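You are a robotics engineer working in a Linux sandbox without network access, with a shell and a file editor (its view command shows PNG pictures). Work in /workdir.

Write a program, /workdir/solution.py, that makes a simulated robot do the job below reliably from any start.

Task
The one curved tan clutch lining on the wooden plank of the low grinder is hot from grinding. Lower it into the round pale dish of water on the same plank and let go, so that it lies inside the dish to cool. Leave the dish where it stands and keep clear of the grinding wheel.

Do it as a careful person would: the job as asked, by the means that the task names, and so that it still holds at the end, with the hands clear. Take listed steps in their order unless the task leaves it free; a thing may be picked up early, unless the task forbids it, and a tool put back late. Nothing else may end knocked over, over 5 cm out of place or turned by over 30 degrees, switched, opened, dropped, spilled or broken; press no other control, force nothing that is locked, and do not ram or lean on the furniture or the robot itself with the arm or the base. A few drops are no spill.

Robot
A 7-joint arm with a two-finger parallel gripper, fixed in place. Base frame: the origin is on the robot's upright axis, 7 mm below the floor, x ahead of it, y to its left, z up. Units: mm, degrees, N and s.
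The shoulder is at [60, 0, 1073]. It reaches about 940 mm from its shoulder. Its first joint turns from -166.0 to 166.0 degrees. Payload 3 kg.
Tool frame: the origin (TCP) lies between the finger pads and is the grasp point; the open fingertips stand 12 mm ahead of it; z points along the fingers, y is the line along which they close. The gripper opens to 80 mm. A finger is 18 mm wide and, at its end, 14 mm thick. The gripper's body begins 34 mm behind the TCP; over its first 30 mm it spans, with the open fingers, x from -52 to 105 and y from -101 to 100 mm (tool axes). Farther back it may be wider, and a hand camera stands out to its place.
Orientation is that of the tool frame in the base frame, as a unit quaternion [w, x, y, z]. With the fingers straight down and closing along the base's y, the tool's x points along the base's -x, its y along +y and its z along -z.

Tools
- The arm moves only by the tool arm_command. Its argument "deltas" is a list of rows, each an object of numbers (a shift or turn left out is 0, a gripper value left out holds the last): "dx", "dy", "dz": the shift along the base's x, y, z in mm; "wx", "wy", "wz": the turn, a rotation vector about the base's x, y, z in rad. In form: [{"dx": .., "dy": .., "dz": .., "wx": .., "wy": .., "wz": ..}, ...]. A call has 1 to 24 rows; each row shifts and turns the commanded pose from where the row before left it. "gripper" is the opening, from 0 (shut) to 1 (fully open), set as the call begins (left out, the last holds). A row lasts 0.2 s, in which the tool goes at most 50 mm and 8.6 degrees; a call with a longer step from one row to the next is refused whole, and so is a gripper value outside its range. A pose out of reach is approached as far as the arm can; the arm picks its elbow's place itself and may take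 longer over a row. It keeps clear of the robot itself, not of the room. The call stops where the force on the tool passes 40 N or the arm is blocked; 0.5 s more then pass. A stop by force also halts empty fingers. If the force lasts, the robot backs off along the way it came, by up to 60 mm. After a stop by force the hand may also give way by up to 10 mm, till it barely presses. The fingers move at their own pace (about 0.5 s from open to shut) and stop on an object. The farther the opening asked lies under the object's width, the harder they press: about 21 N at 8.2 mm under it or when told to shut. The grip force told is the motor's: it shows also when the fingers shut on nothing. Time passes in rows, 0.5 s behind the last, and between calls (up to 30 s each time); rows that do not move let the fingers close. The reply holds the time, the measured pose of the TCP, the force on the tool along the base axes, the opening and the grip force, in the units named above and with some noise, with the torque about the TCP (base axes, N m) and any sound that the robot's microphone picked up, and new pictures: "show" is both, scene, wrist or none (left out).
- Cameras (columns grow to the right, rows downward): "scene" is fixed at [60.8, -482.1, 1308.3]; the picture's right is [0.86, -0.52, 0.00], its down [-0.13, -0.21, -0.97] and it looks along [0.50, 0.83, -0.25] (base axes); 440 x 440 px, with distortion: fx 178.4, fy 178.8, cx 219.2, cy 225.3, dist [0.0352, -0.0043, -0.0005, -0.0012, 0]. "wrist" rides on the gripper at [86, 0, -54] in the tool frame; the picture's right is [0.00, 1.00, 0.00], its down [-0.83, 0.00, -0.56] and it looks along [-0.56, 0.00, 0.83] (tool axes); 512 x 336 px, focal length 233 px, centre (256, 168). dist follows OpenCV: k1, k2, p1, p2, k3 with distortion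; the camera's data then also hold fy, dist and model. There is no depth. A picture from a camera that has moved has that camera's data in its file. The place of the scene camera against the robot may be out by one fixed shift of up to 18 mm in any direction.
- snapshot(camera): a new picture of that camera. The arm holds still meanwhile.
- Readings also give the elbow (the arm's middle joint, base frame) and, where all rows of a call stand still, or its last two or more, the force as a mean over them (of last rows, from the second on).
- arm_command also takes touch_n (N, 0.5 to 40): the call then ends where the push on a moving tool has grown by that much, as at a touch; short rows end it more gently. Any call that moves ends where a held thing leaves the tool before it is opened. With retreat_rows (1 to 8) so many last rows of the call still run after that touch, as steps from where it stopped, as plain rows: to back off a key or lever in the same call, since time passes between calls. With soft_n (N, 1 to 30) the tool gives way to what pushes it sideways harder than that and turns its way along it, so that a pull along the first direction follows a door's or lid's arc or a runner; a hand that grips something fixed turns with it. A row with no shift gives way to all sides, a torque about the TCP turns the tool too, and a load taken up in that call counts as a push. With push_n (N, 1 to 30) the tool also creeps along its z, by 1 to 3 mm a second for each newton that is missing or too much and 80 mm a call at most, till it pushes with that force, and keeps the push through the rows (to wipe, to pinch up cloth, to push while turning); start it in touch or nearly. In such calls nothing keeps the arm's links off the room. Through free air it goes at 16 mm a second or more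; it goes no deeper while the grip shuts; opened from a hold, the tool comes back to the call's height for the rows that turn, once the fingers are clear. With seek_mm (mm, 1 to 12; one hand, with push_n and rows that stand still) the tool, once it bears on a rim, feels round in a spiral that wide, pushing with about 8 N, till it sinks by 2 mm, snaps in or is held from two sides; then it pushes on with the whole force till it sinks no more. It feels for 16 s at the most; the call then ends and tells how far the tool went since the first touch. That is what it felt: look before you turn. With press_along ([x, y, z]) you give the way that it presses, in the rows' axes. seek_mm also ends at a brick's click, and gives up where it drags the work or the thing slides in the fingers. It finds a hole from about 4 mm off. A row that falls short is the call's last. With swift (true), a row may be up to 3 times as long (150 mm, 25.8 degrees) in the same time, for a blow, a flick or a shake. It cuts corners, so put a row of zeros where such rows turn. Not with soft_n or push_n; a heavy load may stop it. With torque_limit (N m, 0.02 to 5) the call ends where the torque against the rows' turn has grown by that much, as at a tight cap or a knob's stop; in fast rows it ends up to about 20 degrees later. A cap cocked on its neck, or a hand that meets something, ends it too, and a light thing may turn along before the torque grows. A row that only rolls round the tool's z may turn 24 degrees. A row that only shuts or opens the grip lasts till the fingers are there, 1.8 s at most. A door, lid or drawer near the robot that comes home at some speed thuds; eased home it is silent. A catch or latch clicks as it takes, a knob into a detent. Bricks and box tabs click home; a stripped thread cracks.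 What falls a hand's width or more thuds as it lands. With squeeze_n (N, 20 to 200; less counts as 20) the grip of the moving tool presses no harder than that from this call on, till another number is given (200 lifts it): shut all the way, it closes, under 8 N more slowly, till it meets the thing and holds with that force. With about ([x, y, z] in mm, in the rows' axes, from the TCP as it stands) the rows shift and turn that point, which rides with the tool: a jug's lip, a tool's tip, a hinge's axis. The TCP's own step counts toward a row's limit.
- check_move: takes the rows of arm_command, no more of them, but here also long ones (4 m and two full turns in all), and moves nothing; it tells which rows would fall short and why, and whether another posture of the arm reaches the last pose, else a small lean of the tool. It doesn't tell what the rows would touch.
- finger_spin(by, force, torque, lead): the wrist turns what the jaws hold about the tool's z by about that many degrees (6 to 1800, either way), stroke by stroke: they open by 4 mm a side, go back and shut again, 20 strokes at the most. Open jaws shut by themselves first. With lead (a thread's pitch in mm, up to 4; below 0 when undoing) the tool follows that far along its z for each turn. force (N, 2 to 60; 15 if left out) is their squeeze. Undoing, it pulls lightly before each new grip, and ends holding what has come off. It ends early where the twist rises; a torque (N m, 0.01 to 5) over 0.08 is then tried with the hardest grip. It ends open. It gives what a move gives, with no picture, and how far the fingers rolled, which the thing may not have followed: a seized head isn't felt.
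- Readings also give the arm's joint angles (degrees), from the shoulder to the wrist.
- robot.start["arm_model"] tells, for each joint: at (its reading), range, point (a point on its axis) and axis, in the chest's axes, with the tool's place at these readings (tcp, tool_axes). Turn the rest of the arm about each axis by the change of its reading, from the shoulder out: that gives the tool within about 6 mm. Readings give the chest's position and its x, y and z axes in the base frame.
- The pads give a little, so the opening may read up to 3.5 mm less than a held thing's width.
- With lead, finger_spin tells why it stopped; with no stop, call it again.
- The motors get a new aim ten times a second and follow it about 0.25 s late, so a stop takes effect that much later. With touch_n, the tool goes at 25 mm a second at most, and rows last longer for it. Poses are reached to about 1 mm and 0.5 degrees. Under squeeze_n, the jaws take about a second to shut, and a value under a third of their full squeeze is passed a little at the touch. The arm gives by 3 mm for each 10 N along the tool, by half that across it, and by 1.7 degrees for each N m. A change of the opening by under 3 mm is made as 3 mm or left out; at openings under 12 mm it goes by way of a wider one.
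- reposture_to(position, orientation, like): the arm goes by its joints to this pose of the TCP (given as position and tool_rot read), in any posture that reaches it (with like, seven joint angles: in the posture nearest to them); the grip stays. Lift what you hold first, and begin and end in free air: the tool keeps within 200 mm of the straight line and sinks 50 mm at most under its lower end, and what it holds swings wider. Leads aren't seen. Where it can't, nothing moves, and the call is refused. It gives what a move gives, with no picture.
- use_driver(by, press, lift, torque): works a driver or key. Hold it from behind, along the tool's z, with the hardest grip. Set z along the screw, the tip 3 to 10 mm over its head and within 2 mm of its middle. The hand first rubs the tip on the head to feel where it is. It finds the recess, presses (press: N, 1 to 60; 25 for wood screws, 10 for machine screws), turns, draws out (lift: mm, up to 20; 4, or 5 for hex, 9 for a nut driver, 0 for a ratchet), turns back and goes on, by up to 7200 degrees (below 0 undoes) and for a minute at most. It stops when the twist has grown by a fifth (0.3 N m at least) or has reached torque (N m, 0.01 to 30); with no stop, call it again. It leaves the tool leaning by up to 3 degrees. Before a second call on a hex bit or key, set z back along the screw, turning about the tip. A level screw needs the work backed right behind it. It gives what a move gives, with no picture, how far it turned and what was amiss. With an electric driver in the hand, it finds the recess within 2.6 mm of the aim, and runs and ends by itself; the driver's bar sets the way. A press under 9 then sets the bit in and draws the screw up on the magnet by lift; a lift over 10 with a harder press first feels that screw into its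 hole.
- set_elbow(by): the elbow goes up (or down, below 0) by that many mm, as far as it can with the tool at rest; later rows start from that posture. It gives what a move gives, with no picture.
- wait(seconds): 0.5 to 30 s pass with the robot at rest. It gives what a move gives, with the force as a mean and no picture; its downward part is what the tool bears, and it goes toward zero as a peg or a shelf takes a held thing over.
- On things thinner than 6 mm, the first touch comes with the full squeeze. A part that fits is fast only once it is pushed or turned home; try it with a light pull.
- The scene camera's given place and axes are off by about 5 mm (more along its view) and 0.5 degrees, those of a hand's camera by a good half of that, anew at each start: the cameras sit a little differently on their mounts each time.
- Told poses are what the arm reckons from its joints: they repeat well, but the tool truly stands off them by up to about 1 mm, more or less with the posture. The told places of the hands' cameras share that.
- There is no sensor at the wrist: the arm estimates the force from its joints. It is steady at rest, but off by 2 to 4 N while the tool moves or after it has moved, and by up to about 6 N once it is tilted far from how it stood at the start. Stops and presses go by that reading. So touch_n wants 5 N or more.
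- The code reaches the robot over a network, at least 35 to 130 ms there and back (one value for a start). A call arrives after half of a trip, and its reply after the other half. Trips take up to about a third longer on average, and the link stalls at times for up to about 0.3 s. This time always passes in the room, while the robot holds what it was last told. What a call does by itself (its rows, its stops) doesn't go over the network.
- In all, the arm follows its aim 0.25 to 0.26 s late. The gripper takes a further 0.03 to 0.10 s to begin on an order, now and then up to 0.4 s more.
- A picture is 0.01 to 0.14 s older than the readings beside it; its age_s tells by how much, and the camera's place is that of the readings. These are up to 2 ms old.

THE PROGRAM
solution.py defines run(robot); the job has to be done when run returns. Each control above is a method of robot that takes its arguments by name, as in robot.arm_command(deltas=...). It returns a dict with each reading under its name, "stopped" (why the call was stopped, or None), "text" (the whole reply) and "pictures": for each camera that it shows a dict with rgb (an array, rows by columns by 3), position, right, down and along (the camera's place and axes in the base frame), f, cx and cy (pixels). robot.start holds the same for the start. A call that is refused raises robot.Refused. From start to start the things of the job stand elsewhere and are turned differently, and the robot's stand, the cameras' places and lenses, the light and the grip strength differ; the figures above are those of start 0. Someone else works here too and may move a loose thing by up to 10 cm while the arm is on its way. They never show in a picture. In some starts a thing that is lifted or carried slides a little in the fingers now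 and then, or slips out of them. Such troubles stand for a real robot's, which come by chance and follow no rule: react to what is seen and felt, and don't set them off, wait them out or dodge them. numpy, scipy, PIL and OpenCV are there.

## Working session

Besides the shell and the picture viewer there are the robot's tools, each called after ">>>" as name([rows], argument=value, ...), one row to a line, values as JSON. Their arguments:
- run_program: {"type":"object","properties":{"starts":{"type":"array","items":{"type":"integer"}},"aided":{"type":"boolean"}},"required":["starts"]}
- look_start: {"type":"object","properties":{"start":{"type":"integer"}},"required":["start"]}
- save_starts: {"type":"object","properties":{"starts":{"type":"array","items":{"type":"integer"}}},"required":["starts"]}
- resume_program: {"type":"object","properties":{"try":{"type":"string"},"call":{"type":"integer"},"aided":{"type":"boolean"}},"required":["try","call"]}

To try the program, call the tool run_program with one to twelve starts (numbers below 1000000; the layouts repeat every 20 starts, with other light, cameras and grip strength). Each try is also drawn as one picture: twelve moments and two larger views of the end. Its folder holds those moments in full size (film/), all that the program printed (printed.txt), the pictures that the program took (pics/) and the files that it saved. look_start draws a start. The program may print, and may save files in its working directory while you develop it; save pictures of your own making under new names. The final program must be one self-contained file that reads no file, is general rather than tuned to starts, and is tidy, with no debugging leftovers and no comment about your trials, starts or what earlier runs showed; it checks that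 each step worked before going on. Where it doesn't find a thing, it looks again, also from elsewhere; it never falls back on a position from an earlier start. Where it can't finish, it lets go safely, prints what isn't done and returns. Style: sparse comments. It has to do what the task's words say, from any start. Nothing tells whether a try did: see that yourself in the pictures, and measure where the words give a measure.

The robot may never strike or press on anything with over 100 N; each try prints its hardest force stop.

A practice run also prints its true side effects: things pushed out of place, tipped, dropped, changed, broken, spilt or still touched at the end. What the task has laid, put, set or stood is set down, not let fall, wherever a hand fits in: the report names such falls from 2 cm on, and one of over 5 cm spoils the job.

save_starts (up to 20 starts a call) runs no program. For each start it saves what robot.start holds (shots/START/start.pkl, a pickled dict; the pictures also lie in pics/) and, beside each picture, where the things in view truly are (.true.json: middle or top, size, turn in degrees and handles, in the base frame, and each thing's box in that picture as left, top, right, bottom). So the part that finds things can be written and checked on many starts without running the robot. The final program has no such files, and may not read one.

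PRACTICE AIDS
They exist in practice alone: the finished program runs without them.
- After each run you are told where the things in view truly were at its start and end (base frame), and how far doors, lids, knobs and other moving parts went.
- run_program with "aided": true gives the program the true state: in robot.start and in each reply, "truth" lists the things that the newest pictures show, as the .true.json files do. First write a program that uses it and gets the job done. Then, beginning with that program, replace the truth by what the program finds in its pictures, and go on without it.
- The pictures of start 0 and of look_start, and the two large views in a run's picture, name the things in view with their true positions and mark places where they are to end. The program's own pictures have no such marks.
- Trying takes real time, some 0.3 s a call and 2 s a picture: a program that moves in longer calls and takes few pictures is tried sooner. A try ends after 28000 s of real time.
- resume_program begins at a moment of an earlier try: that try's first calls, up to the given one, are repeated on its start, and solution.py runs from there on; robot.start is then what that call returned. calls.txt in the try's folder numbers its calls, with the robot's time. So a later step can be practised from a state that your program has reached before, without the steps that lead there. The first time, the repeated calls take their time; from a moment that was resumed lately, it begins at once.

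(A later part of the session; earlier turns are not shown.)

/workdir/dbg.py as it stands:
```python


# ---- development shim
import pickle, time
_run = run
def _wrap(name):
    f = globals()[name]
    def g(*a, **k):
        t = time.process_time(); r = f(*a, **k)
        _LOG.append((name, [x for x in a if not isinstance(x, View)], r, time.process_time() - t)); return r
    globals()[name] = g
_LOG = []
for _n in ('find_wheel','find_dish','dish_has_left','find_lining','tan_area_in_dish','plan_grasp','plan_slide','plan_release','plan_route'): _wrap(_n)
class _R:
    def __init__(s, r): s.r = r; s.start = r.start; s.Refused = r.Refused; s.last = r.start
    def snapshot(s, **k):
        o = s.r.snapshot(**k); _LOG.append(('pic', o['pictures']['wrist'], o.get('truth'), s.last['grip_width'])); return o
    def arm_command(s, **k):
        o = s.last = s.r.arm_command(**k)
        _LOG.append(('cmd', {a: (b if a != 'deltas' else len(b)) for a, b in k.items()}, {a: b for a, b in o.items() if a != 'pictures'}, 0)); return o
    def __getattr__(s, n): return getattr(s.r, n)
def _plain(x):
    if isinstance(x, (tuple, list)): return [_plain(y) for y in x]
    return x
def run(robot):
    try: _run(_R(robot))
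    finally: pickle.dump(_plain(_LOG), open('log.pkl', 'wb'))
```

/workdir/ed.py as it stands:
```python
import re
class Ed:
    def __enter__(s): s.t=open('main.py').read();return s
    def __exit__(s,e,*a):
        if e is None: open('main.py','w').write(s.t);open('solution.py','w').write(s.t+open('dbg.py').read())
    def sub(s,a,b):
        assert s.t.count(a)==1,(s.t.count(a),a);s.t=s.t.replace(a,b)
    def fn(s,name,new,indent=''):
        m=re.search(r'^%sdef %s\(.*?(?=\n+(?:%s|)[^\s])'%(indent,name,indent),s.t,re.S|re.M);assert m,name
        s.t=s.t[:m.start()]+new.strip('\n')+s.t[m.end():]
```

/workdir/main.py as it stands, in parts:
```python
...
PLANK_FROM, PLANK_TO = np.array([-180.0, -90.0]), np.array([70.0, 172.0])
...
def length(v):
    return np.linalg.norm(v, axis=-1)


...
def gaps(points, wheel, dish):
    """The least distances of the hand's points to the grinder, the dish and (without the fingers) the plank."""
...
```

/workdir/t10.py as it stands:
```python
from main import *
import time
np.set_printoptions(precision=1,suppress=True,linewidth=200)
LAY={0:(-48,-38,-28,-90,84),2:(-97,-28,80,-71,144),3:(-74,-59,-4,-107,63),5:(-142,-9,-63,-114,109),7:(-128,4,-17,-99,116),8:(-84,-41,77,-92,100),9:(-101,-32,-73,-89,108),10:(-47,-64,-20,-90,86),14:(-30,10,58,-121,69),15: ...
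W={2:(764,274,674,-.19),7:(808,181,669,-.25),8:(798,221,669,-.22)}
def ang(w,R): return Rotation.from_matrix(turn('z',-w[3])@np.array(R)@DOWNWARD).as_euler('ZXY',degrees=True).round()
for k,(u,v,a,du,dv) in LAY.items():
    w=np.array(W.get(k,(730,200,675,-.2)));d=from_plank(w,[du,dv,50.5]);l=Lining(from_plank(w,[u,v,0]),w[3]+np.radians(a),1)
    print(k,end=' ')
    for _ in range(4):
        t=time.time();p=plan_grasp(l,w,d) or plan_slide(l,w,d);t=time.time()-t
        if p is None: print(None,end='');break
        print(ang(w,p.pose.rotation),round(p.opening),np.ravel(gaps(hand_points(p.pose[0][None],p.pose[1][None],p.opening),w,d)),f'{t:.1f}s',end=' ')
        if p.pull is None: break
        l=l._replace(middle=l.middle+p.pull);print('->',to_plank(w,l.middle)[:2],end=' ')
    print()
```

```bash
cd /workdir && cat > e6.py <<'E'
from ed import Ed
with Ed() as e:
    e.sub("PLANK_FROM + extent + 18, PLANK_TO - extent - 18, (6, 6))","PLANK_FROM + extent + [18, 8], PLANK_TO - extent - 18, (5, 5))")
    e.sub('''    wanted = np.minimum(gaps(hand''','''    lack += 500 * np.maximum(PLANK_FROM[1] + extent[1] + 18 - spots[:, 1], 0)
    wanted = np.minimum(gaps(hand''')
    e.sub("len(pulls) < 8 and all(length(pull - other) > 11","len(pulls) < 16 and all(length(pull - other) > 9")
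E
python e6.py; python t10.py; python t22.py 92 143
```

```text
0 [  2.  31. -32.] 0 [24.5 18.1 11.4] 3.6s -> [-129.9  -48.6] [-28.   7.  -0.] 31 [39.   6.7 42.3] 0.1s 
2 [ 42.   0. -14.] 50 [26.3 44.4 33.6] 0.3s 
3 [-4.  8. -7.] 31 [24.   3.6 44.1] 0.4s 
5 [-63.   8.   0.] 31 [20.8  5.2 42.9] 0.3s 
7 [ 58.   0. -15.] 0 [29.4 17.3 44. ] 3.7s -> [-129.4  -28.4] [-17.   6.   0.] 31 [51.1  5.8 41.7] 0.1s 
8 [ 47.   0. -21.] 44 [25.3 13.  28.3] 0.3s 
9 [-18.  14.   0.] 0 [28.7 22.3 42.3] 4.4s -> [-143.4  -34.4] [ 84.   0. -14.] 40 [32.8 33.4 42.5] 0.1s 
10 [ 43.   2. -40.] 0 [28.7 17.9 22.4] 4.1s -> [-129.4  -52. ] [-20.   6.   0.] 31 [48.9  5.2 44.1] 0.1s 
14 [ 46.  33. -47.] 80 [7.2 9.1 5. ] 3.3s -> [-82.1 -40.4] [ 58.   0. -35.] 31 [27.4  6.9 25.7] 0.2s 
15 [ -0.  19. -26.] 0 [28.3 17.8 22.5] 3.1s -> [-130.7  -60.9] [-2.  6.  0.] 31 [61.2  4.7 45.9] 0.1s 
17 [-4. 20.  0.] 0 [29.2 17.7 39. ] 3.7s -> [-148.8  -40.1] [96. -4.  0.] 31 [24.6 11.8 45.7] 0.0s 
19 [-8. 20.  0.] 0 [28.3 19.6 37.8] 3.9s -> [-132.3  -43.8] [-42.   6.   0.] 31 [23.8  5.4 42.1] 0.1s 
Counter({'ssG': 1, 'sG': 1})
(92, 'ssG', [-72, -58, -27, -107, 63], 17, [-115, -59])
(143, 'sG', [-35, -28, -69, -100, 71], 10, [-142, -49])
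```

>>> run_program(starts=[120,121,122,123,124,125,126,127,128,129,130,134])

```text
start 120: the program ran to its end; ended at 61 s after 36 calls; force stops 0; side effects: none; picture: runs/015_start120/film.png
truly, at the start (base frame, mm): clutch lining middle [672.0, 227.0, 548.0], turned -35.0 degrees; water dish middle [645.0, 353.0, 567.0], turned -79.0 degrees; fan rotor middle [757.0, -284.0, 527.0], turned to 0.0 degrees (shut 0.0, open 360.0)
truly, at the end (base frame, mm): clutch lining middle [645.0, 355.0, 552.0], turned -37.0 degrees; water dish middle [645.0, 353.0, 567.0], turned -79.0 degrees; low grinder wheel middle [915.0, 234.0, 666.0], turned to -0.0 degrees (shut 0.0, open 360.0); low grinder switch middle [919.0, 174.0, 579.0], turned to -12.0 degrees (shut -12.0, open 12.0)
truly, parts that move: fan rotor turns from 0 (shut) to 360 (open) degrees: 0 at the start, 0 to 0 on the way, 0 at the end; low grinder wheel turns from 0 (shut) to 360 (open) degrees: -0 at the start, -0 to -0 on the way, -0 at the end; low grinder switch turns from -12 (shut) to 12 (open) degrees: -12 at the start, -12 to -12 on the way, -12 at the end
Done: the lining lies in the dish.

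start 121: the program ran to its end; ended at 38 s after 25 calls; force stops 0; side effects: none; picture: runs/015_start121/film.png
truly, at the start (base frame, mm): clutch lining middle [649.0, 96.0, 557.0], turned -5.0 degrees; water dish middle [710.0, 231.0, 576.0], turned 18.0 degrees
truly, at the end (base frame, mm): clutch lining middle [709.0, 230.0, 561.0], turned -19.0 degrees; water dish middle [710.0, 231.0, 576.0], turned 18.0 degrees; low grinder wheel middle [946.0, 50.0, 675.0], turned to -0.0 degrees (shut 0.0, open 360.0)
truly, parts that move: low grinder wheel turns from 0 (shut) to 360 (open) degrees: -0 at the start, -0 to -0 on the way, -0 at the end; low grinder switch turns from -12 (shut) to 12 (open) degrees: -12 at the start, -12 to -12 on the way, -12 at the end
Done: the lining lies in the dish.

start 122: the program ran to its end; ended at 37 s after 24 calls; force stops 0; side effects: none; picture: runs/015_start122/film.png
truly, at the start (base frame, mm): clutch lining middle [663.0, 268.0, 554.0], turned -111.0 degrees; water dish middle [722.0, 432.0, 573.0], turned 85.0 degrees; fan rotor middle [758.0, -266.0, 533.0], turned to 0.0 degrees (shut 0.0, open 360.0)
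truly, at the end (base frame, mm): clutch lining middle [711.0, 433.0, 558.0], turned -150.0 degrees; water dish middle [722.0, 432.0, 573.0], turned 85.0 degrees; low grinder wheel middle [950.0, 240.0, 672.0], turned to -0.0 degrees (shut 0.0, open 360.0)
truly, parts that move: fan rotor turns from 0 (shut) to 360 (open) degrees: 0 at the start, 0 to 0 on the way, 0 at the end; low grinder wheel turns from 0 (shut) to 360 (open) degrees: -0 at the start, -0 to -0 on the way, -0 at the end; low grinder switch turns from -12 (shut) to 12 (open) degrees: -12 at the start, -12 to -12 on the way, -12 at the end
Done: the lining lies in the dish.

start 123: the program ran to its end; ended at 58 s after 36 calls; force stops 0; side effects: none; picture: runs/015_start123/film.png
truly, at the start (base frame, mm): clutch lining middle [706.0, 95.0, 563.0], turned -24.0 degrees; water dish middle [715.0, 221.0, 582.0], turned 170.0 degrees
truly, at the end (base frame, mm): clutch lining middle [714.0, 216.0, 567.0], turned -17.0 degrees; water dish middle [715.0, 221.0, 582.0], turned 170.0 degrees; low grinder wheel middle [969.0, 52.0, 682.0], turned to -0.0 degrees (shut 0.0, open 360.0); low grinder switch middle [960.0, -8.0, 594.0], turned to -12.0 degrees (shut -12.0, open 12.0)
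truly, parts that move: low grinder wheel turns from 0 (shut) to 360 (open) degrees: -0 at the start, -0 to -0 on the way, -0 at the end; low grinder switch turns from -12 (shut) to 12 (open) degrees: -12 at the start, -12 to -12 on the way, -12 at the end
Done: the lining lies in the dish.

start 124: the program ran to its end; ended at 35 s after 25 calls; force stops 0; side effects: none; picture: runs/015_start124/film.png
truly, at the start (base frame, mm): clutch lining middle [630.0, 189.0, 553.0], turned -95.0 degrees; water dish middle [705.0, 315.0, 572.0], turned -59.0 degrees; fan rotor middle [746.0, -351.0, 532.0], turned to 0.0 degrees (shut 0.0, open 360.0)
truly, at the end (base frame, mm): clutch lining middle [697.0, 316.0, 557.0], turned 167.0 degrees; water dish middle [705.0, 315.0, 572.0], turned -59.0 degrees; low grinder wheel middle [949.0, 150.0, 672.0], turned to -0.0 degrees (shut 0.0, open 360.0)
truly, parts that move: fan rotor turns from 0 (shut) to 360 (open) degrees: 0 at the start, 0 to 0 on the way, 0 at the end; low grinder wheel turns from 0 (shut) to 360 (open) degrees: -0 at the start, -0 to -0 on the way, -0 at the end; low grinder switch turns from -12 (shut) to 12 (open) degrees: -12 at the start, -12 to -12 on the way, -12 at the end
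Done: the lining lies in the dish.

start 125: the program ran to its end; ended at 40 s after 25 calls; force stops 0; side effects: none; picture: runs/015_start125/film.png
truly, at the start (base frame, mm): clutch lining middle [552.0, 215.0, 554.0], turned -77.0 degrees; water dish middle [607.0, 323.0, 573.0], turned -42.0 degrees
truly, at the end (base frame, mm): clutch lining middle [606.0, 325.0, 558.0], turned -74.0 degrees; water dish middle [607.0, 323.0, 573.0], turned -42.0 degrees; low grinder wheel middle [878.0, 144.0, 673.0], turned to -0.0 degrees (shut 0.0, open 360.0)
truly, parts that move: low grinder wheel turns from 0 (shut) to 360 (open) degrees: -0 at the start, -0 to -0 on the way, -0 at the end; low grinder switch turns from -12 (shut) to 12 (open) degrees: -12 at the start, -12 to -12 on the way, -12 at the end
Done: the lining lies in the dish.

start 126: the program ran to its end; ended at 37 s after 25 calls; force stops 0; side effects: none; picture: runs/015_start126/film.png
truly, at the start (base frame, mm): clutch lining middle [641.0, 232.0, 562.0], turned -13.0 degrees; water dish middle [703.0, 338.0, 581.0], turned -175.0 degrees
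truly, at the end (base frame, mm): clutch lining middle [702.0, 339.0, 566.0], turned -16.0 degrees; water dish middle [703.0, 338.0, 581.0], turned -175.0 degrees; low grinder wheel middle [950.0, 180.0, 680.0], turned to -0.0 degrees (shut 0.0, open 360.0); low grinder switch middle [948.0, 120.0, 593.0], turned to -12.0 degrees (shut -12.0, open 12.0)
truly, parts that move: low grinder wheel turns from 0 (shut) to 360 (open) degrees: -0 at the start, -0 to -0 on the way, -0 at the end; low grinder switch turns from -12 (shut) to 12 (open) degrees: -12 at the start, -12 to -12 on the way, -12 at the end
Done: the lining lies in the dish.

start 127: the program ran to its end; ended at 56 s after 35 calls; force stops 0; side effects: none; picture: runs/015_start127/film.png
truly, at the start (base frame, mm): clutch lining middle [685.0, 222.0, 550.0], turned -32.0 degrees; water dish middle [743.0, 321.0, 569.0], turned 134.0 degrees; fan rotor middle [770.0, -360.0, 529.0], turned to 0.0 degrees (shut 0.0, open 360.0)
truly, at the end (base frame, mm): clutch lining middle [714.0, 307.0, 554.0], turned -60.0 degrees; water dish middle [743.0, 321.0, 569.0], turned 134.0 degrees; low grinder wheel middle [993.0, 134.0, 669.0], turned to -0.0 degrees (shut 0.0, open 360.0)
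truly, parts that move: fan rotor turns from 0 (shut) to 360 (open) degrees: 0 at the start, 0 to 0 on the way, 0 at the end; low grinder wheel turns from 0 (shut) to 360 (open) degrees: -0 at the start, -0 to -0 on the way, -0 at the end; low grinder switch turns from -12 (shut) to 12 (open) degrees: -12 at the start, -12 to -12 on the way, -12 at the end
Done: the lining lies in the dish.

start 128: the program ran to its end; ended at 37 s after 25 calls; force stops 0; side effects: none; picture: runs/015_start128/film.png
truly, at the start (base frame, mm): clutch lining middle [706.0, 200.0, 550.0], turned 65.0 degrees; water dish middle [728.0, 339.0, 569.0], turned -50.0 degrees
truly, at the end (base frame, mm): clutch lining middle [727.0, 341.0, 554.0], turned 3.0 degrees; water dish middle [728.0, 339.0, 569.0], turned -50.0 degrees; low grinder wheel middle [983.0, 180.0, 669.0], turned to -0.0 degrees (shut 0.0, open 360.0)
truly, parts that move: low grinder wheel turns from 0 (shut) to 360 (open) degrees: -0 at the start, -0 to -0 on the way, -0 at the end; low grinder switch turns from -12 (shut) to 12 (open) degrees: -12 at the start, -12 to -12 on the way, -12 at the end
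Done: the lining lies in the dish.

start 129: the program ran to its end; ended at 61 s after 36 calls; force stops 0; side effects: none; picture: runs/015_start129/film.png
truly, at the start (base frame, mm): clutch lining middle [628.0, 176.0, 562.0], turned 90.0 degrees; water dish middle [680.0, 307.0, 581.0], turned -131.0 degrees
truly, at the end (base frame, mm): clutch lining middle [679.0, 306.0, 566.0], turned -13.0 degrees; water dish middle [680.0, 307.0, 581.0], turned -131.0 degrees; low grinder wheel middle [918.0, 123.0, 681.0], turned to -0.0 degrees (shut 0.0, open 360.0)
truly, parts that move: low grinder wheel turns from 0 (shut) to 360 (open) degrees: -0 at the start, -0 to -0 on the way, -0 at the end; low grinder switch turns from -12 (shut) to 12 (open) degrees: -12 at the start, -12 to -12 on the way, -12 at the end
Done: the lining lies in the dish.

start 130: the program ran to its end; ended at 61 s after 36 calls; force stops 0; side effects: none; picture: runs/015_start130/film.png
truly, at the start (base frame, mm): clutch lining middle [694.0, 219.0, 564.0], turned 152.0 degrees; water dish middle [672.0, 373.0, 583.0], turned -99.0 degrees
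truly, at the end (base frame, mm): clutch lining middle [671.0, 373.0, 568.0], turned 159.0 degrees; water dish middle [672.0, 373.0, 583.0], turned -99.0 degrees; low grinder wheel middle [945.0, 244.0, 683.0], turned to -0.0 degrees (shut 0.0, open 360.0); low grinder switch middle [949.0, 184.0, 595.0], turned to -12.0 degrees (shut -12.0, open 12.0)
truly, parts that move: low grinder wheel turns from 0 (shut) to 360 (open) degrees: -0 at the start, -0 to -0 on the way, -0 at the end; low grinder switch turns from -12 (shut) to 12 (open) degrees: -12 at the start, -12 to -12 on the way, -12 at the end
Done: the lining lies in the dish.

start 134: the program ran to its end; ended at 110 s after 60 calls; force stops 0; side effects: none; picture: runs/015_start134/film.png
truly, at the start (base frame, mm): clutch lining middle [688.0, 166.0, 552.0], turned -138.0 degrees; water dish middle [617.0, 249.0, 570.0], turned -142.0 degrees
truly, at the end (base frame, mm): clutch lining middle [609.0, 239.0, 556.0], turned -162.0 degrees; water dish middle [617.0, 249.0, 570.0], turned -142.0 degrees; low grinder wheel middle [897.0, 93.0, 670.0], turned to -0.0 degrees (shut 0.0, open 360.0)
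truly, parts that move: low grinder wheel turns from 0 (shut) to 360 (open) degrees: -0 at the start, -0 to -0 on the way, -0 at the end; low grinder switch turns from -12 (shut) to 12 (open) degrees: -12 at the start, -12 to -12 on the way, -12 at the end
Setback: the lining or the dish is no longer where it was seen.
Setback: the lining or the dish is no longer where it was seen.
Done: the lining lies in the dish.
Not done: the hand is not withdrawn (the arm did not get to where it was sent).
```

```bash
cd /workdir && python show.py 'runs/015*' | cut -c1-700
```

```text
start120 D(-92,81) L(-46,-40,-28|0.89) grasp-None 0s gra(-28, 8, 0) z15.7 w39 d7 sli(3, 31, -31) z31.7 w25 d18 2s g0.0 L(-46,-40,-26|0.77) STOP@32.3 D(-92,81) L(-128,-49,-27|0.86) gra(-27, 8, 0) z15.7 w38 d6 L(-127,-50,-28|0.95) STOP@15.7 g19.2 rel(-30, 0, 0) z20.6 w36 D(-91,81) A1186
start121 D(-88,101) L(-104,-45,13|0.82) gra(13, 6, 0) z15.0 w28 d5 L(-104,-46,13|0.91) STOP@14.4 g18.9 rel(0, 0, 0) z20.0 w36 via15 D(-88,101) A1158
start122 D(-72,142) L(-95,-31,81|0.83) gra(44, 0, -14) z13.8 w24 d45 L(-93,-29,81|0.80) STOP@15.9 g19.2 rel(30, 0, -25) z30.8 w31 via30 D(-67,143) A1192
start123 D(-106,68) L(-70,-52,-3|0.89) grasp-None 0s gra(-3, 7, 0) z15.7 w63 d6 sli(1, 27, -18) z31.0 w29 d17 2s g0.0 L(-68,-53,-3|0.83) STOP@32.6 D(-105,68) L(-125,-62,-4|0.84) gra(-4, 8, 0) z15.7 w60 d6 L(-126,-61,-3|0.95) g18.9 rel(0, 0, 0) z20.0 w35 D(-104,68) A1205
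start124 D(-83,106) L(-127,-32,-83|0.94) gra(67, 0, -7) z13.0 w26 d20 L(-128,-31,-83|0.92) g19.0 rel(0, 0, 0) z20.0 w31 via15 D(-83,106) A1069
start125 D(-114,109) L(-141,-8,-64|0.90) gra(-64, 8, 0) z15.7 w20 d5 L(-141,-10,-64|0.91) STOP@15.6 g19.0 rel(-60, 0, 0) z20.6 w46 D(-114,109) A1171
start126 D(-86,97) L(-121,-21,1|0.71) gra(1, 8, 0) z15.7 w47 d5 L(-119,-23,1|0.79) STOP@16.1 g18.9 rel(0, 0, 0) z21.0 w43 D(-84,95) A1196
start127 D(-99,117) L(-129,6,-18|0.74) grasp-None 0s gra(-18, 6, 0) z15.0 w50 d5 sli(58, 0, -15) z26.5 w30 d17 2s g0.0 L(-128,7,-18|0.83) STOP@28.3 D(-101,115) L(-129,-23,-18|0.77) gra(-18, 6, 0) z15.0 w50 d5 L(-127,-23,-19|0.87) STOP@16.0 g19.0 rel(-45, 0, 0) z20.9 w63 D(-99,115) A1051
start128 D(-91,101) L(-83,-39,77|0.89) gra(47, 0, -21) z14.4 w23 d12 L(-84,-41,76|0.78) g19.1 rel(15, 0, -10) z23.6 w33 via15 D(-92,100) A1147
start129 D(-89,109) L(-101,-31,-72|0.75) grasp-None 0s gra(78, 0, -7) z13.0 w28 d22 sli(-18, 14, 0) z27.3 w29 d23 3s g0.0 L(-100,-32,-74|0.93) STOP@28.5 D(-89,108) L(-140,-30,-73|0.54) gra(77, 0, -7) z13.0 w29 d22 L(-141,-29,-73|0.75) STOP@13.9 g19.1 rel(0, 0, -5) z21.7 w41 via15 D(-88,108) A1159
start130 D(-95,91) L(-53,-58,-20|0.72) grasp-None 0s gra(-20, 6, 0) z15.0 w49 d6 sli(0, 17, -32) z30.6 w27 d18 3s g0.0 L(-55,-59,-20|0.77) STOP@29.1 D(-95,91) L(-125,-52,-21|0.62) gra(-21, 6, 0) z15.0 w42 d5 L(-127,-54,-21|0.86) STOP@13.0 g18.8 rel(-15, 0, 0) z20.0 w39 D(-97,92) A1143
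start134 D(-120,70) L- D(-122,69) L(-29,12,58|0.57) grasp-None 0s gra(58, 0, -35) z15.0 w27 d7 sli(45, 33, -47) z49.6 w7 d8 3s L- D(-122,69) L(-30,12,59|0.53) grasp-None 0s gra(59, 0, -35) z15.0 w26 d7 sli(45, 32, -47) z49.6 w7 d8 3s L- STOP@49.1 D(-122,69) L(-37,8,59|0.61) grasp-None 0s gra(59, 0, -35) z15.0 w23 d6 sli(51, 33, -47) z52.4 w7 d11 3s L- D(-123,70) L- D(-120,71) L(-37,6,58|0.64) grasp-None 0s gra(58, 0, -35) z15.0 w24 d7 sli(51, 33, -48) z53.1 w7 d12 2s L- STOP@52.5 D(-122,71) L(-93,-39,59|0.70) gra(59, 0, -35) z15.0 w23 d6 L(-94,-41,58|0.78) g19.2 rel(30, 0, -15) z28.9 w46 D(-123,70) A848
```

```bash
cd /workdir && wc main.py && cat main.py
```

```text
  902  4914 41964 main.py
"""Pick the hot clutch lining off the grinder's plank and lay it in the dish of water."""
from collections import namedtuple
from contextlib import suppress

import cv2
import numpy as np
from scipy import ndimage
from scipy.optimize import differential_evolution, least_squares
from scipy.spatial.transform import Rotation

UP = np.array([0.0, 0.0, 1.0])
DOWNWARD = np.diag([-1.0, 1.0, -1.0])

# Shapes in mm. Plank coordinates: along the axle from the wheel's face, to the left, up from the plank.
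WHEEL_R, LABEL_R, AXLE_HEIGHT = 100.0, 50.6, 125.3
GRINDER_PARTS = ((19, -30, 0), (40, -9, 90), (WHEEL_R, 0, 24), (135, 85, 400))  # radius, from, to
PLANK_FROM, PLANK_TO = np.array([-180.0, -90.0]), np.array([70.0, 172.0])
DISH_R, DISH_FOOT_R, DISH_FLOOR_R, DISH_HEIGHT, DISH_FLOOR = 82.4, 72.0, 64.0, 50.5, 4.0
LINING_LENGTH, LINING_WIDTH, LINING_HEIGHT, LINING_BOW = 62.0, 20.0, 12.5, 10.0

# The hand, in the tool frame.
FULL_OPENING, FINGERTIP = 80.0, 12.0
CAMERA_AT = np.array([84.8, 0.4, -54.2])
CAMERA_AXES = np.array([[0.0, 1.0, 0.0], [-0.8268, 0.0, -0.5625], [-0.5625, 0.0, 0.8268]])
PAD_SEAMS = np.array([[[10.3, 47.5, 5.7], [10.3, 47.5, -5.8]], [[8.6, 46.5, -7.3], [-5.4, 46.5, -7.3]]])
SHOULDER = np.array([60.0, 0.0, 1073.0])
WRIST_BEHIND, WRIST_ASIDE, WRIST_REACH = 207.0, 88.0, 712.0

# Gaps between the hand and the grinder, the dish and the plank: the least allowed and the wished.
GRASP_GAPS = np.array([[14.0, 3.0, 6.0], [30.0, 6.5, 12.0]])
SLIDE_GAPS = np.array([[4.0, 3.0, 1.0], [30.0, 18.0, 12.0]])
RELEASE_GAPS = np.array([[10.0, -200.0, 6.0], [30.0, -100.0, 12.0]])
ROUTE_GAPS = np.array([22.0, 12.0, 12.0])
RIM_GAP, LIFT = 3.5, 64.0

Pose = namedtuple("Pose", "position rotation")
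Lining = namedtuple("Lining", "middle heading score")
Plan = namedtuple("Plan", "pose hover opening pull")


class Setback(Exception):
    """A step did not work and can be tried again."""


class Failure(Exception):
    """The job cannot be finished."""


# ---------------------------------------------------------------- geometry

def turn(axis, angle):
    return Rotation.from_euler(axis, angle).as_matrix()


def tool_rotations(yaw, roll, pitch):
    return Rotation.from_euler("ZXY", np.stack([yaw, roll, pitch], axis=-1)).as_matrix() @ DOWNWARD


def wrap(angle, period=2 * np.pi):
    return (angle + period / 2) % period - period / 2


def length(v):
    return np.linalg.norm(v, axis=-1)


def ring(count):
    a = np.linspace(0, 2 * np.pi, count, endpoint=False)
    return np.stack([np.cos(a), np.sin(a), np.zeros(count)], axis=-1)


def grid(*axes):
    return np.stack(np.meshgrid(*axes, indexing="ij"), axis=-1).reshape(-1, len(axes)).astype(float)


def from_plank(wheel, points):
    """Plank coordinates to the base frame; wheel is the middle of its face and the axle's heading."""
    return wheel[:3] - AXLE_HEIGHT * UP + np.asarray(points, float) @ turn("z", wheel[3]).T


def to_plank(wheel, points):
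    return (points - wheel[:3] + AXLE_HEIGHT * UP) @ turn("z", wheel[3])


def on_plank(spots):
    return np.all((spots[..., :2] > PLANK_FROM) & (spots[..., :2] < PLANK_TO), axis=-1)


def shifted(pose, by):
    return Pose(pose.position + by, pose.rotation)


def difference(start, end):
    return end.position - start.position, Rotation.from_matrix(end.rotation @ start.rotation.T).as_rotvec()


def viewpoint(eye, target):
    """The tool's pose that puts the hand camera at eye, looking at target."""
    sight = target - eye
    pitch = np.arctan2(length(sight[:2]), -sight[2]) - np.arccos(CAMERA_AXES[2, 2])
    rotation = tool_rotations(np.arctan2(sight[1], sight[0]), 0.0, -pitch)
    return Pose(eye - rotation @ CAMERA_AT, rotation)


def shell(boxes, spacing):
    """Points on the outside of a union of boxes, each given by its x, y and z ranges."""
    boxes = np.array(boxes, float)
    points = np.vstack([grid(*[np.linspace(a, b, int((b - a) / spacing) + 2) for a, b in box]) for box in boxes])
    for box in boxes:
        points = points[~np.all((points > box[:, 0] + 0.01) & (points < box[:, 1] - 0.01), axis=1)]
    return points


FINGER = shell([[(-9, 9), (0, 14), (-8, FINGERTIP)], [(-11, 11), (4, 27), (-34, -16)]], 6.0)
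HAND = np.vstack([
    shell([[(-18, 18), (-95, 95), (-41, -34)], [(-20, 20), (-101, 101), (-60, -38)],
           [(-52, -20), (-20, 20), (-88, -44)],
           [(71, 100), (-16, 16), (-86, -45)], [(90, 113), (-16, 16), (-80, -58)]], 6.0),
    shell([[(-21, 21), (-104, 104), (-160, -60)], [(-29, 29), (-55, 55), (-160, -60)],
           [(29, 75), (-6, 6), (-105, -68)]], 11.0),
    *[45 * ring(28) + z * UP for z in range(-116, -271, -16)]])


def fingers(opening):
    one = FINGER + np.asarray(opening)[..., None, None] * [0.0, 0.5, 0.0]
    return np.concatenate([one, one * [1, -1, 1]], axis=-2)


# ---------------------------------------------------------------- pictures

class View:
    """A picture of the hand camera with its geometry."""

    def __init__(self, picture, mount_error, opening):
        self.axes = np.array([picture["right"], picture["down"], picture["along"]], float)
        self.origin = np.asarray(picture["position"], float) + mount_error @ self.axes
        self.focal = picture["f"]
        self.middle = np.array([picture["cx"], picture["cy"]]) - 0.5
        red, green, blue = cv2.split(cv2.GaussianBlur(np.asarray(picture["rgb"], np.float32), (0, 0), 0.8))
        self.grey = (red + green + blue) / 3
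        self.light = np.log(self.grey + 15)
        self.blue = (blue - red) / (blue + red + 60)
        self.tan = np.log((0.6 * red + 0.4 * green + 15) / (blue + 15))
        self.free = np.zeros_like(self.grey)
        self.free[2:-2, 2:-2] = 1
        for finger in np.split(fingers(opening), 2):
            blank(self.free, self.project_hand(finger, mount_error))

    def pixels(self, p):
        return self.middle + self.focal * p[..., :2] / np.maximum(p[..., 2:], 5.0)

    def project(self, points):
        return self.pixels((points - self.origin) @ self.axes.T)

    def project_hand(self, points, mount_error):
        return self.pixels((points - CAMERA_AT) @ CAMERA_AXES.T - mount_error)

    def rays(self, pixels):
        return (pixels - self.middle) / self.focal @ self.axes[:2] + self.axes[2]

    def on_plane(self, pixels, point, normal):
        rays = self.rays(pixels)
        return self.origin + rays * ((point - self.origin) @ normal / (rays @ normal))[..., None]

    def shows(self, pixels):
        return sample(self.free, pixels) > 0.99


def sample(image, pixels):
    return ndimage.map_coordinates(image, [pixels[..., 1], pixels[..., 0]], order=1, mode="nearest")


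def blank(mask, pixels):
    cv2.fillConvexPoly(mask, cv2.convexHull(pixels.round().astype(np.int32)), 0)


def find_mount_error(pictures):
    """How far the camera sits off its told place, from the seams of the open fingers' pads."""
    error = np.zeros(3)
    views = [View(picture, error, FULL_OPENING) for picture in pictures]
    image = np.sqrt(np.min([view.grey for view in views], axis=0))  # the darkest of each pixel is free of glare
    for reach, count in ((12.0, 33), (1.5, 21)):
        trials = error + grid(*[np.linspace(-reach, reach, count)] * 3)
        score = np.zeros(len(trials))
        for side in (1, -1):
            outward = np.array([1.5 * side, 0.0])
            for seam in PAD_SEAMS * [1, side, 1]:
                pixels = views[0].project_hand(np.linspace(*seam, 12), trials[:, None])
                rise = sample(image, pixels + outward) - sample(image, pixels - outward)
                score += np.sqrt(np.maximum(rise, 0)).sum(axis=1)
        error = trials[score.argmax()]
    return error


def trace_edge(view, image, outline, reach, least):
    """Near a closed outline, find where the image falls off most steeply outward."""
    pixels = view.project(outline)
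    along = np.roll(pixels, -1, axis=0) - np.roll(pixels, 1, axis=0)
    normals = along[:, ::-1] * [1, -1] / (length(along)[:, None] + 1e-9)
    normals *= np.sign(np.sum(normals * (pixels - pixels.mean(axis=0))))
    steps = np.arange(-reach - 1, reach + 1.01, 0.25)
    lines = pixels[:, None] + steps[:, None] * normals[:, None]
    profile = sample(image, lines)
    fall = profile[:, :-8] - profile[:, 8:]
    found = pixels + steps[4:-4][fall.argmax(axis=1)][:, None] * normals
    good = view.shows(lines[:, 0]) & view.shows(lines[:, -1]) & (fall.max(axis=1) > least)
    return found, normals, good


def fit_outline(views, channel, outline, guess, spread, reaches, least):
    """Fit outline(params) to edges; gives the params and the share of the outline that lies on one."""
    guess = params = np.array(guess, float)
    for reach in reaches:
        traces = [trace_edge(v, getattr(v, channel), outline(params), reach, least) for v in views]

        def misses(p):
            return np.concatenate([np.sum((v.project(outline(p)) - found) * normals, axis=1)[good]
                                   for v, (found, normals, good) in zip(views, traces)])

        params = least_squares(lambda p: np.r_[misses(p), (p - guess) / spread], params,
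                               loss="cauchy", f_scale=max(0.6, reach / 5), x_scale=spread).x
    return params, np.sum(np.abs(misses(params)) < reach / 2) / (len(views) * len(outline(params)))


# ---------------------------------------------------------------- finding the wheel

def wheel_circle(wheel, radius=LABEL_R):
    return wheel[:3] + radius * ring(72)[:, [2, 0, 1]] @ turn("z", wheel[3]).T


def fit_wheel(views, wheel, reaches):
    return fit_outline(views, "blue", wheel_circle, wheel, [50, 50, 50, 0.5], reaches, 0.05)


def wheel_likeness(view, wheel):
    def on_face(image, radius):
        return sample(image, view.project(wheel_circle(wheel, radius)))

    label = on_face(view.blue, 0.9 * LABEL_R)
    beside = np.maximum(on_face(view.blue, 0.55 * LABEL_R), on_face(view.blue, 1.25 * LABEL_R))
    even = np.abs(on_face(view.light, 0.65 * WHEEL_R) - on_face(view.light, 0.85 * WHEEL_R)) < 0.25
    pale = on_face(view.light, 0.7 * WHEEL_R) > on_face(view.light, 0.9 * LABEL_R) - 0.1
    return np.mean((label - beside > 0.1) & even & pale)


def blue_rings(view):
    """The hulls of the hollow blue patches in a picture."""
    for level in (0.12, 0.2, 0.28):
        mask = (view.blue - np.median(view.blue) > level).astype(np.uint8)
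        count, labels = cv2.connectedComponents(cv2.dilate(mask, np.ones((7, 7), np.uint8)))
        for index in range(1, count):
            pixels = np.argwhere((labels == index) & (mask > 0))[:, ::-1]
            if len(pixels) >= 40:
                hull = cv2.convexHull(pixels.astype(np.float32))[:, 0]
                if len(pixels) < 0.7 * cv2.contourArea(hull):
                    yield hull


def find_wheel(view):
    """Find the wheel by the blue ring on its face, or give None."""
    def off_ring(wheel, hull):
        return length(view.on_plane(hull, wheel[:3], turn("z", wheel[3])[:, 0]) - wheel[:3]) - LABEL_R

    best, best_likeness = None, 0.45
    for hull in blue_rings(view):
        centre, radius = cv2.minEnclosingCircle(hull)
        if not 10 < radius < 80:
            continue
        ray = view.rays(np.array(centre))
        middle = view.origin + ray * view.focal * LABEL_R / radius
        for heading in np.arctan2(ray[1], ray[0]) + np.array([-0.6, 0.0, 0.6]):
            wheel = least_squares(off_ring, np.r_[middle, heading], args=(hull,), loss="soft_l1",
                                  x_scale=[20, 20, 20, 0.2], max_nfev=30).x
            wheel, share = fit_wheel([view], wheel, (4, 3))
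            likeness = wheel_likeness(view, wheel) * min(1.0, share + 0.2)
            if likeness > best_likeness:
                best, best_likeness = wheel, likeness
    return best


# ---------------------------------------------------------------- finding the dish

def dish_rim(dish):
    return dish + DISH_R * ring(90)


def rim_in_view(view, dish):
    return view.shows(view.project(dish_rim(dish))).mean()


def fit_dish(view, dish):
    reach = max(3.0, 2.0 * view.focal / length(dish - view.origin))
    return fit_outline([view], "grey", dish_rim, dish, [10, 10, 2], (2 * reach, reach, reach), 4.0)


def find_dish(view, wheel, last_seen=None):
    """The middle of the dish's rim, or None."""
    middles = from_plank(wheel, grid(*map(np.arange, PLANK_FROM - 30, PLANK_TO + 30, (3, 3)), [DISH_HEIGHT]))
    inner, outer = (view.project(middles[:, None] + r * ring(40)) for r in (DISH_R - 4, DISH_R + 3))
    fall = np.clip(sample(view.light, inner) - sample(view.light, outer), -0.1, 0.4)
    score = np.mean(fall * view.shows(outer), axis=1)
    guesses = [] if last_seen is None else [last_seen]
    while len(guesses) < 4 and score.max() > 0.08:
        guesses.append(middles[score.argmax()])
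        score[length(middles - guesses[-1]) < 12] = -1
    best, best_share = None, 0.4
    for guess in guesses:
        dish, share = fit_dish(view, guess)
        if share > max(best_share, 0.65 * rim_in_view(view, dish)) and abs(dish[2] - guess[2]) < 10:
            best, best_share = view.on_plane(view.project(dish), guess, UP), share
    return best


def dish_has_left(view, dish):
    """True where the view shows enough of the dish's place to tell that it is not there."""
    seen, sight = rim_in_view(view, dish), (dish - view.origin) / length(dish - view.origin)
    if seen < 0.3 or sight[2] > -0.2:
        return False
    fitted, share = fit_dish(view, dish)
    return share < 0.5 * seen or length(np.cross(fitted - dish, sight)) > 7


# ---------------------------------------------------------------- finding the lining

def lining_top(along):
    return LINING_HEIGHT - LINING_BOW * (2 * along / LINING_LENGTH) ** 2


def lining_points(places, along, across):
    """Points of the lining's top for each place (x, y, height of its feet, heading)."""
    places = places[..., None, :]
    cos, sin = np.cos(places[..., 3]), np.sin(places[..., 3])
    parts = np.broadcast_arrays(along * cos - across * sin, along * sin + across * cos, lining_top(along))
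    return places[..., :3] + np.stack(parts, axis=-1)


def lining_border(margin):
    end, side = LINING_LENGTH / 2, LINING_WIDTH / 2
    return np.vstack([grid(np.linspace(4 - end, end - 4, 12), [-side - margin, side + margin]),
                      grid([-end - margin, end + margin], np.linspace(3 - side, side - 3, 6))]).T


def strip_responses(image, headings, spacing):
    """How well a strip of the lining's size stands out at each heading and point of a plan view."""
    span = np.arange(-40, 41, spacing)
    offsets = grid(span, span).reshape(len(span), len(span), 2)
    responses = []
    for heading in headings:
        beyond = np.max(np.abs(offsets @ turn("z", heading)[:2, :2]) - [LINING_LENGTH / 2, LINING_WIDTH / 2], axis=-1)
        core, band = beyond < 0, (beyond > 1) & (beyond < 8)
        responses.append(cv2.filter2D(image, -1, core / core.sum() - band / band.sum()))
< truncated lines 354-572 >
...   load = held @ np.swapaxes(rotations, 1, 2)
    positions = np.stack([x, y, 0 * x], axis=-1) - load.mean(axis=1) * [1, 1, 0]
    outmost = length((load + positions[:, None])[..., :2]).max(axis=1)
    fits = outmost < DISH_FLOOR_R - 3
    rotations, load, positions, outmost = rotations[fits], load[fits], positions[fits], outmost[fits]

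    underside = HAND[HAND[:, 2] > -46] @ np.swapaxes(rotations, 1, 2) + positions[:, None]
    over_rim = np.abs(length(underside[..., :2]) - DISH_R) < 12
    on_rim = RIM_GAP - np.where(over_rim, underside[..., 2], np.inf).min(axis=1)
    on_floor = DISH_FLOOR - DISH_HEIGHT - load[..., 2].min(axis=1)
    positions[:, 2] = np.maximum(on_rim, on_floor)
    above_floor = positions[:, 2] + load[..., 2].mean(axis=1) + DISH_HEIGHT - DISH_FLOOR
    positions += dish

    swing = Rotation.from_matrix(rotations @ hold.rotation.T).magnitude()
    costs = above_floor / 3 + ((outmost - LINING_LENGTH / 2) / 18) ** 2 + 0.3 * swing + posture_cost(positions, rotations)
    opening = LINING_WIDTH + 14
    lifts = np.broadcast_to(LIFT * UP, positions.shape)
    best = cheapest(costs, positions, rotations, np.full(len(costs), opening), lifts, wheel, dish, RELEASE_GAPS)
    if best is None:
        return None
    pose = Pose(positions[best], rotations[best])
    return Plan(pose, shifted(pose, (LIFT - DISH_FLOOR) * UP), opening, None)


def plan_route(start, goal, opening, held, wheel, dish):
    """Poses that lead to the goal, by way of a step back from the wheel where that is needed."""
    def least_gaps(poses):
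        positions, rotations = [], []
        for a, b in zip(poses, poses[1:]):
            shift, spin = difference(a, b)
            parts = np.linspace(0, 1, int(max(length(shift) / 12, length(spin) / 0.1)) + 2)[:, None]
            positions.append(a.position + parts * shift)
            rotations.append(Rotation.from_rotvec(parts * spin).as_matrix() @ a.rotation)
        points = hand_points(np.vstack(positions), np.vstack(rotations), opening, held)
        return gaps(points, wheel, dish).min(axis=0)

    wanted = np.min([ROUTE_GAPS, least_gaps([start, start]), least_gaps([goal, goal])], axis=0) - 2
    facing = turn("z", wheel[3])
    routes = []
    for back, rise in ((0, 0), (15, 0), (30, 0), (15, 15), (35, 25), (60, 25), (100, 50), (150, 100)):
        aside = facing @ [-back, 0, rise]
        first, last = shifted(start, aside), shifted(goal, aside)
        route = [first, last, goal] if back else [goal]
        if length(difference(start, goal)[1]) > np.radians(115):
            route.insert(len(route) // 2, Pose((first.position + last.position) / 2, facing @ DOWNWARD))
        lack = np.max(wanted - least_gaps([start] + route))
        if lack <= 0:
            return route
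        routes.append((lack, route))
    return min(routes, key=lambda entry: entry[0])[1]


# ---------------------------------------------------------------- the arm

class Arm:
    def __init__(self, robot):
        self.robot = robot
        self.reading = robot.start
        if self.opening < FULL_OPENING - 1:
            self.grip(FULL_OPENING)
        self.surveys = [self.picture()]
        self.mount_error = np.zeros(3)

    @property
    def pose(self):
        rotation = Rotation.from_quat(np.roll(self.reading["tool_rot"], -1)).as_matrix()
        return Pose(np.array(self.reading["position"], float), rotation)

    @property
    def opening(self):
        return self.reading["grip_width"]

    @property
    def holding(self):
        return self.opening > 1.5 and self.reading["grasp_force"] > 5

    def rows(self, poses, step):
        rows = []
        for start, end in zip([self.pose, *poses], poses):
            shift, spin = difference(start, end)
            count = int(max(length(shift) / step, length(spin) / 0.14)) + 1
            rows += [dict(zip(("dx", "dy", "dz", "wx", "wy", "wz"), (np.r_[shift, spin] / count).tolist()))] * count
        return rows

    def move(self, *poses, step=40.0, **options):
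        """Go through the poses; True if nothing stopped the arm."""
        rows = self.rows(poses, step)
        for first in range(0, len(rows), 24):
            self.reading = self.robot.arm_command(deltas=rows[first:first + 24], **options)
            if self.reading["stopped"]:
                return False
        return True

    def shift(self, by, **options):
        return self.move(shifted(self.pose, by), **options)

    def miss(self, pose):
        return length(self.pose.position - pose.position)

    def feel_toward(self, pose):
        """Go to a pose, slowly over the last stretch, and stop at a touch."""
        way = pose.position - self.pose.position
        near = shifted(pose, -way * min(1.0, 8 / length(way)))
        return self.move(near, step=5.0, touch_n=7) and self.move(pose, step=1.0, touch_n=5)

    def touch_down(self, pose, further):
        """Feel toward a pose and, if need be, further down; True at a touch."""
        return not (self.feel_toward(pose) and self.shift(-further * UP, step=1.0, touch_n=5))

    def grip(self, opening):
        self.reading = self.robot.arm_command(deltas=[{}, {}], gripper=float(opening / FULL_OPENING))

    def picture(self):
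        return self.robot.snapshot(camera="wrist")["pictures"]["wrist"]

    def survey(self, count):
        """Take a picture with the hand open, refine the camera's place, and give so many last views of this kind."""
        self.surveys.append(self.picture())
        self.mount_error = find_mount_error(self.surveys)
        return [View(picture, self.mount_error, FULL_OPENING) for picture in self.surveys[-count:]]

    def look(self):
        return View(self.picture(), self.mount_error, self.opening)


# ---------------------------------------------------------------- the job

class Job:
    # Places of the camera and of what it looks at, in plank coordinates.
    LOOKOUTS = (((-220, -120, 290), (-60, 10, 50)), ((-190, -90, 190), (-90, -10, 15)),
                ((-230, 10, 210), (-100, 30, 15)), ((-120, -190, 220), (-50, 0, 10)),
                ((-170, 210, 280), (-60, 90, 10)), ((-250, 100, 300), (-60, 40, 50)))
    ATTEMPTS = 12

    def __init__(self, robot):
        self.arm = Arm(robot)
        self.wheel = self.dish = self.grasp = self.held = self.way_out = self.doubted = None
        self.setbacks = 0

    def lookout(self, index):
        return viewpoint(*from_plank(self.wheel, self.LOOKOUTS[index % len(self.LOOKOUTS)]))

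    def find_grinder(self):
        """Sweep the reach of the arm from above, then fix the wheel from two more sides."""
        position, rotation = self.arm.pose
        route = [Pose(np.r_[position[:2], max(position[2], 880.0)], rotation)]
        for distance, heading in ((380, 0), (380, 30), (380, -30), (380, -60), (380, -90),
                                  (480, -45), (480, -15), (480, 15), (480, 45), (380, 60), (380, 90)):
            facing = turn("z", np.radians(heading))
            if not self.arm.move(*route, viewpoint(facing @ [distance, 0, 930], facing @ [distance + 380, 0, 650])):
                raise Failure("the arm was stopped while looking for the grinder")
            route = []
            self.wheel = find_wheel(*self.arm.survey(1))
            if self.wheel is not None and length(self.wheel[:3] - SHOULDER) < 1050:
                for count, index in enumerate((-1, 0), start=2):
                    self.arm.move(self.lookout(index))
                    self.wheel, share = fit_wheel(self.arm.survey(count), self.wheel, (12, 6, 3))
                    if share < 0.6:
                        break
                else:
                    return
            self.wheel = None
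        raise Failure("the grinder was not found")

    def travel(self, goal):
        if self.dish is None:
            route = [goal]
        else:
            route = plan_route(self.arm.pose, goal, self.arm.opening, self.held, self.wheel, self.dish)
        arrived = self.arm.move(*route, step=35.0 if self.held is None else 20.0)
        self.check_hold()
        if not arrived or self.arm.miss(goal) > 6 or length(difference(self.arm.pose, goal)[1]) > 0.04:
            raise Setback("the arm did not get to where it was sent")

    def check_hold(self):
        if self.held is not None and not self.arm.holding:
            self.held = None
            raise Setback("the lining slipped out of the fingers")

    def back_out(self):
        if self.way_out is not None:
            for _ in range(2):
                if self.arm.move(self.way_out, step=15.0):
                    break
            self.way_out = None

    def locate_lining(self):
        """The lining on the plank, or None if it lies in the dish. Each setback makes another lookout the first."""
        for index in range(self.setbacks, self.setbacks + 2 * len(self.LOOKOUTS)):
            if self.arm.miss(self.lookout(index)) > 25:
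                self.travel(self.lookout(index))
            view = self.arm.look()
            dish = find_dish(view, self.wheel, self.dish)
            if dish is None:
                continue
            self.dish = dish
            lining = find_lining(view, self.wheel, dish)
            if lining is not None or (self.grasp is not None and lining_in_dish(view, dish)):
                return lining
        raise Failure("the dish was not found" if self.dish is None else "the lining was not found")

    def approach(self, lining):
        """Hover over the lining and check that it and the dish are still there; gives the lining and the plan."""
        for _ in range(4):
            plan = plan_grasp(lining, self.wheel, self.dish) or plan_slide(lining, self.wheel, self.dish)
            if plan is None:
                raise Setback("there is no room for the hand at the lining")
            self.travel(plan.hover)
            self.arm.grip(plan.opening)
            view = self.arm.look()
            seen = None if dish_has_left(view, self.dish) else find_lining(view, self.wheel, self.dish)
            if seen is None:
                # Two lookouts that agree outweigh an unclear close view.
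                earlier, self.doubted = self.doubted, np.array([lining.middle, self.dish])
                if earlier is None or length(earlier - self.doubted).max() > 6:
                    raise Setback("the lining or the dish is no longer where it was seen")
                return lining, plan
            shift = seen.middle - lining.middle
            if length(shift) < 5 and abs(wrap(seen.heading - lining.heading, np.pi)) < 0.1:
                return seen, plan._replace(pose=shifted(plan.pose, 0.6 * shift))
            lining = seen
        raise Setback("the lining did not keep its place")

    def slide(self, plan):
        self.way_out = plan.hover
        if not self.arm.touch_down(plan.pose, 7) or self.arm.miss(plan.pose) > 9:
            raise Setback("the fingertips did not land on the lining")
        self.arm.shift(plan.pull, step=4.0, push_n=6, press_along=[0, 0, -1])
        self.way_out = shifted(plan.hover, self.arm.pose.position - plan.pose.position)
        self.arm.shift(6 * UP)
        self.back_out()

    def pick(self, lining, plan):
        self.way_out = plan.hover
        self.arm.touch_down(plan.pose, 2.5)
        if self.arm.miss(plan.pose) > 4.5:
            raise Setback("the hand met something on its way down to the lining")
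        self.arm.grip(0.0)
        if not self.arm.holding or self.arm.opening > LINING_WIDTH + 5:
            self.arm.grip(plan.opening)
            raise Setback("the fingers did not shut on the lining's sides")
        position, rotation = self.arm.pose
        top = lining_points(np.r_[lining.middle, np.arctan2(rotation[0, 1], -rotation[1, 1])], *lining_border(0.0))
        self.grasp, self.held = plan, (np.vstack([top, top - 2.5 * UP]) - position) @ rotation
        self.back_out()
        self.check_hold()

    def carry(self):
        """Bring the lining over the dish, as a close view shows it; gives the plan for letting go."""
        for _ in range(3):
            plan = plan_release(self.held, self.arm.pose, self.wheel, self.dish)
            if plan is None:
                raise Setback("the hand cannot get into the dish")
            self.travel(plan.hover)
            dish = find_dish(self.arm.look(), self.wheel, self.dish)
            if dish is None:
                break
            shift, self.dish = dish - self.dish, dish
            if length(shift) < 6:
                return plan._replace(pose=shifted(plan.pose, shift))
        raise Setback("the dish is no longer where it was seen")

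    def lay_in_dish(self, plan):
        self.way_out = plan.hover
        self.arm.feel_toward(plan.pose)
        self.check_hold()
        if self.arm.miss(plan.pose) > LINING_LENGTH / 2:
            raise Setback("the hand met something on its way down into the dish")
        self.let_go(plan)

    def let_go(self, plan):
        self.arm.grip(plan.opening)
        self.held = None
        self.back_out()

    def recover(self):
        """Take the hand clear, and set the lining back on the plank if it is still held."""
        self.back_out()
        if self.held is not None and self.arm.holding:
            with suppress(Setback):
                self.travel(self.grasp.hover)
        if self.held is not None and self.arm.holding:
            self.way_out = self.grasp.hover
            self.arm.feel_toward(self.grasp.pose)
            self.let_go(self.grasp)
        self.held = None

    def attempt(self):
        """Take the job on from where it stands; True once the lining is seen in the dish."""
        lining = self.locate_lining()
        if lining is None:
            return True
        lining, plan = self.approach(lining)
        if plan.pull is not None:
            self.slide(plan)
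            return False
        self.pick(lining, plan)
        self.lay_in_dish(self.carry())
        return lining_in_dish(self.arm.look(), self.dish)

    def work(self):
        self.find_grinder()
        reason = "no attempt brought it there"
        for _ in range(self.ATTEMPTS):
            try:
                if self.attempt():
                    return
            except Setback as setback:
                reason = str(setback)
                print(f"Setback: {reason}.")
                self.setbacks += 1
                self.recover()
        raise Failure(reason)

    def withdraw(self):
        self.recover()
        if self.wheel is not None:
            self.travel(self.lookout(-1))
        self.arm.grip(FULL_OPENING)


def run(robot):
    job = Job(robot)
    try:
        job.work()
        print("Done: the lining lies in the dish.")
    except (Failure, robot.Refused) as reason:
        print(f"Not done: the lining is not known to be in the dish ({reason}).")
    try:
        job.withdraw()
    except (Setback, robot.Refused) as reason:
        print(f"Not done: the hand is not withdrawn ({reason}).")
```

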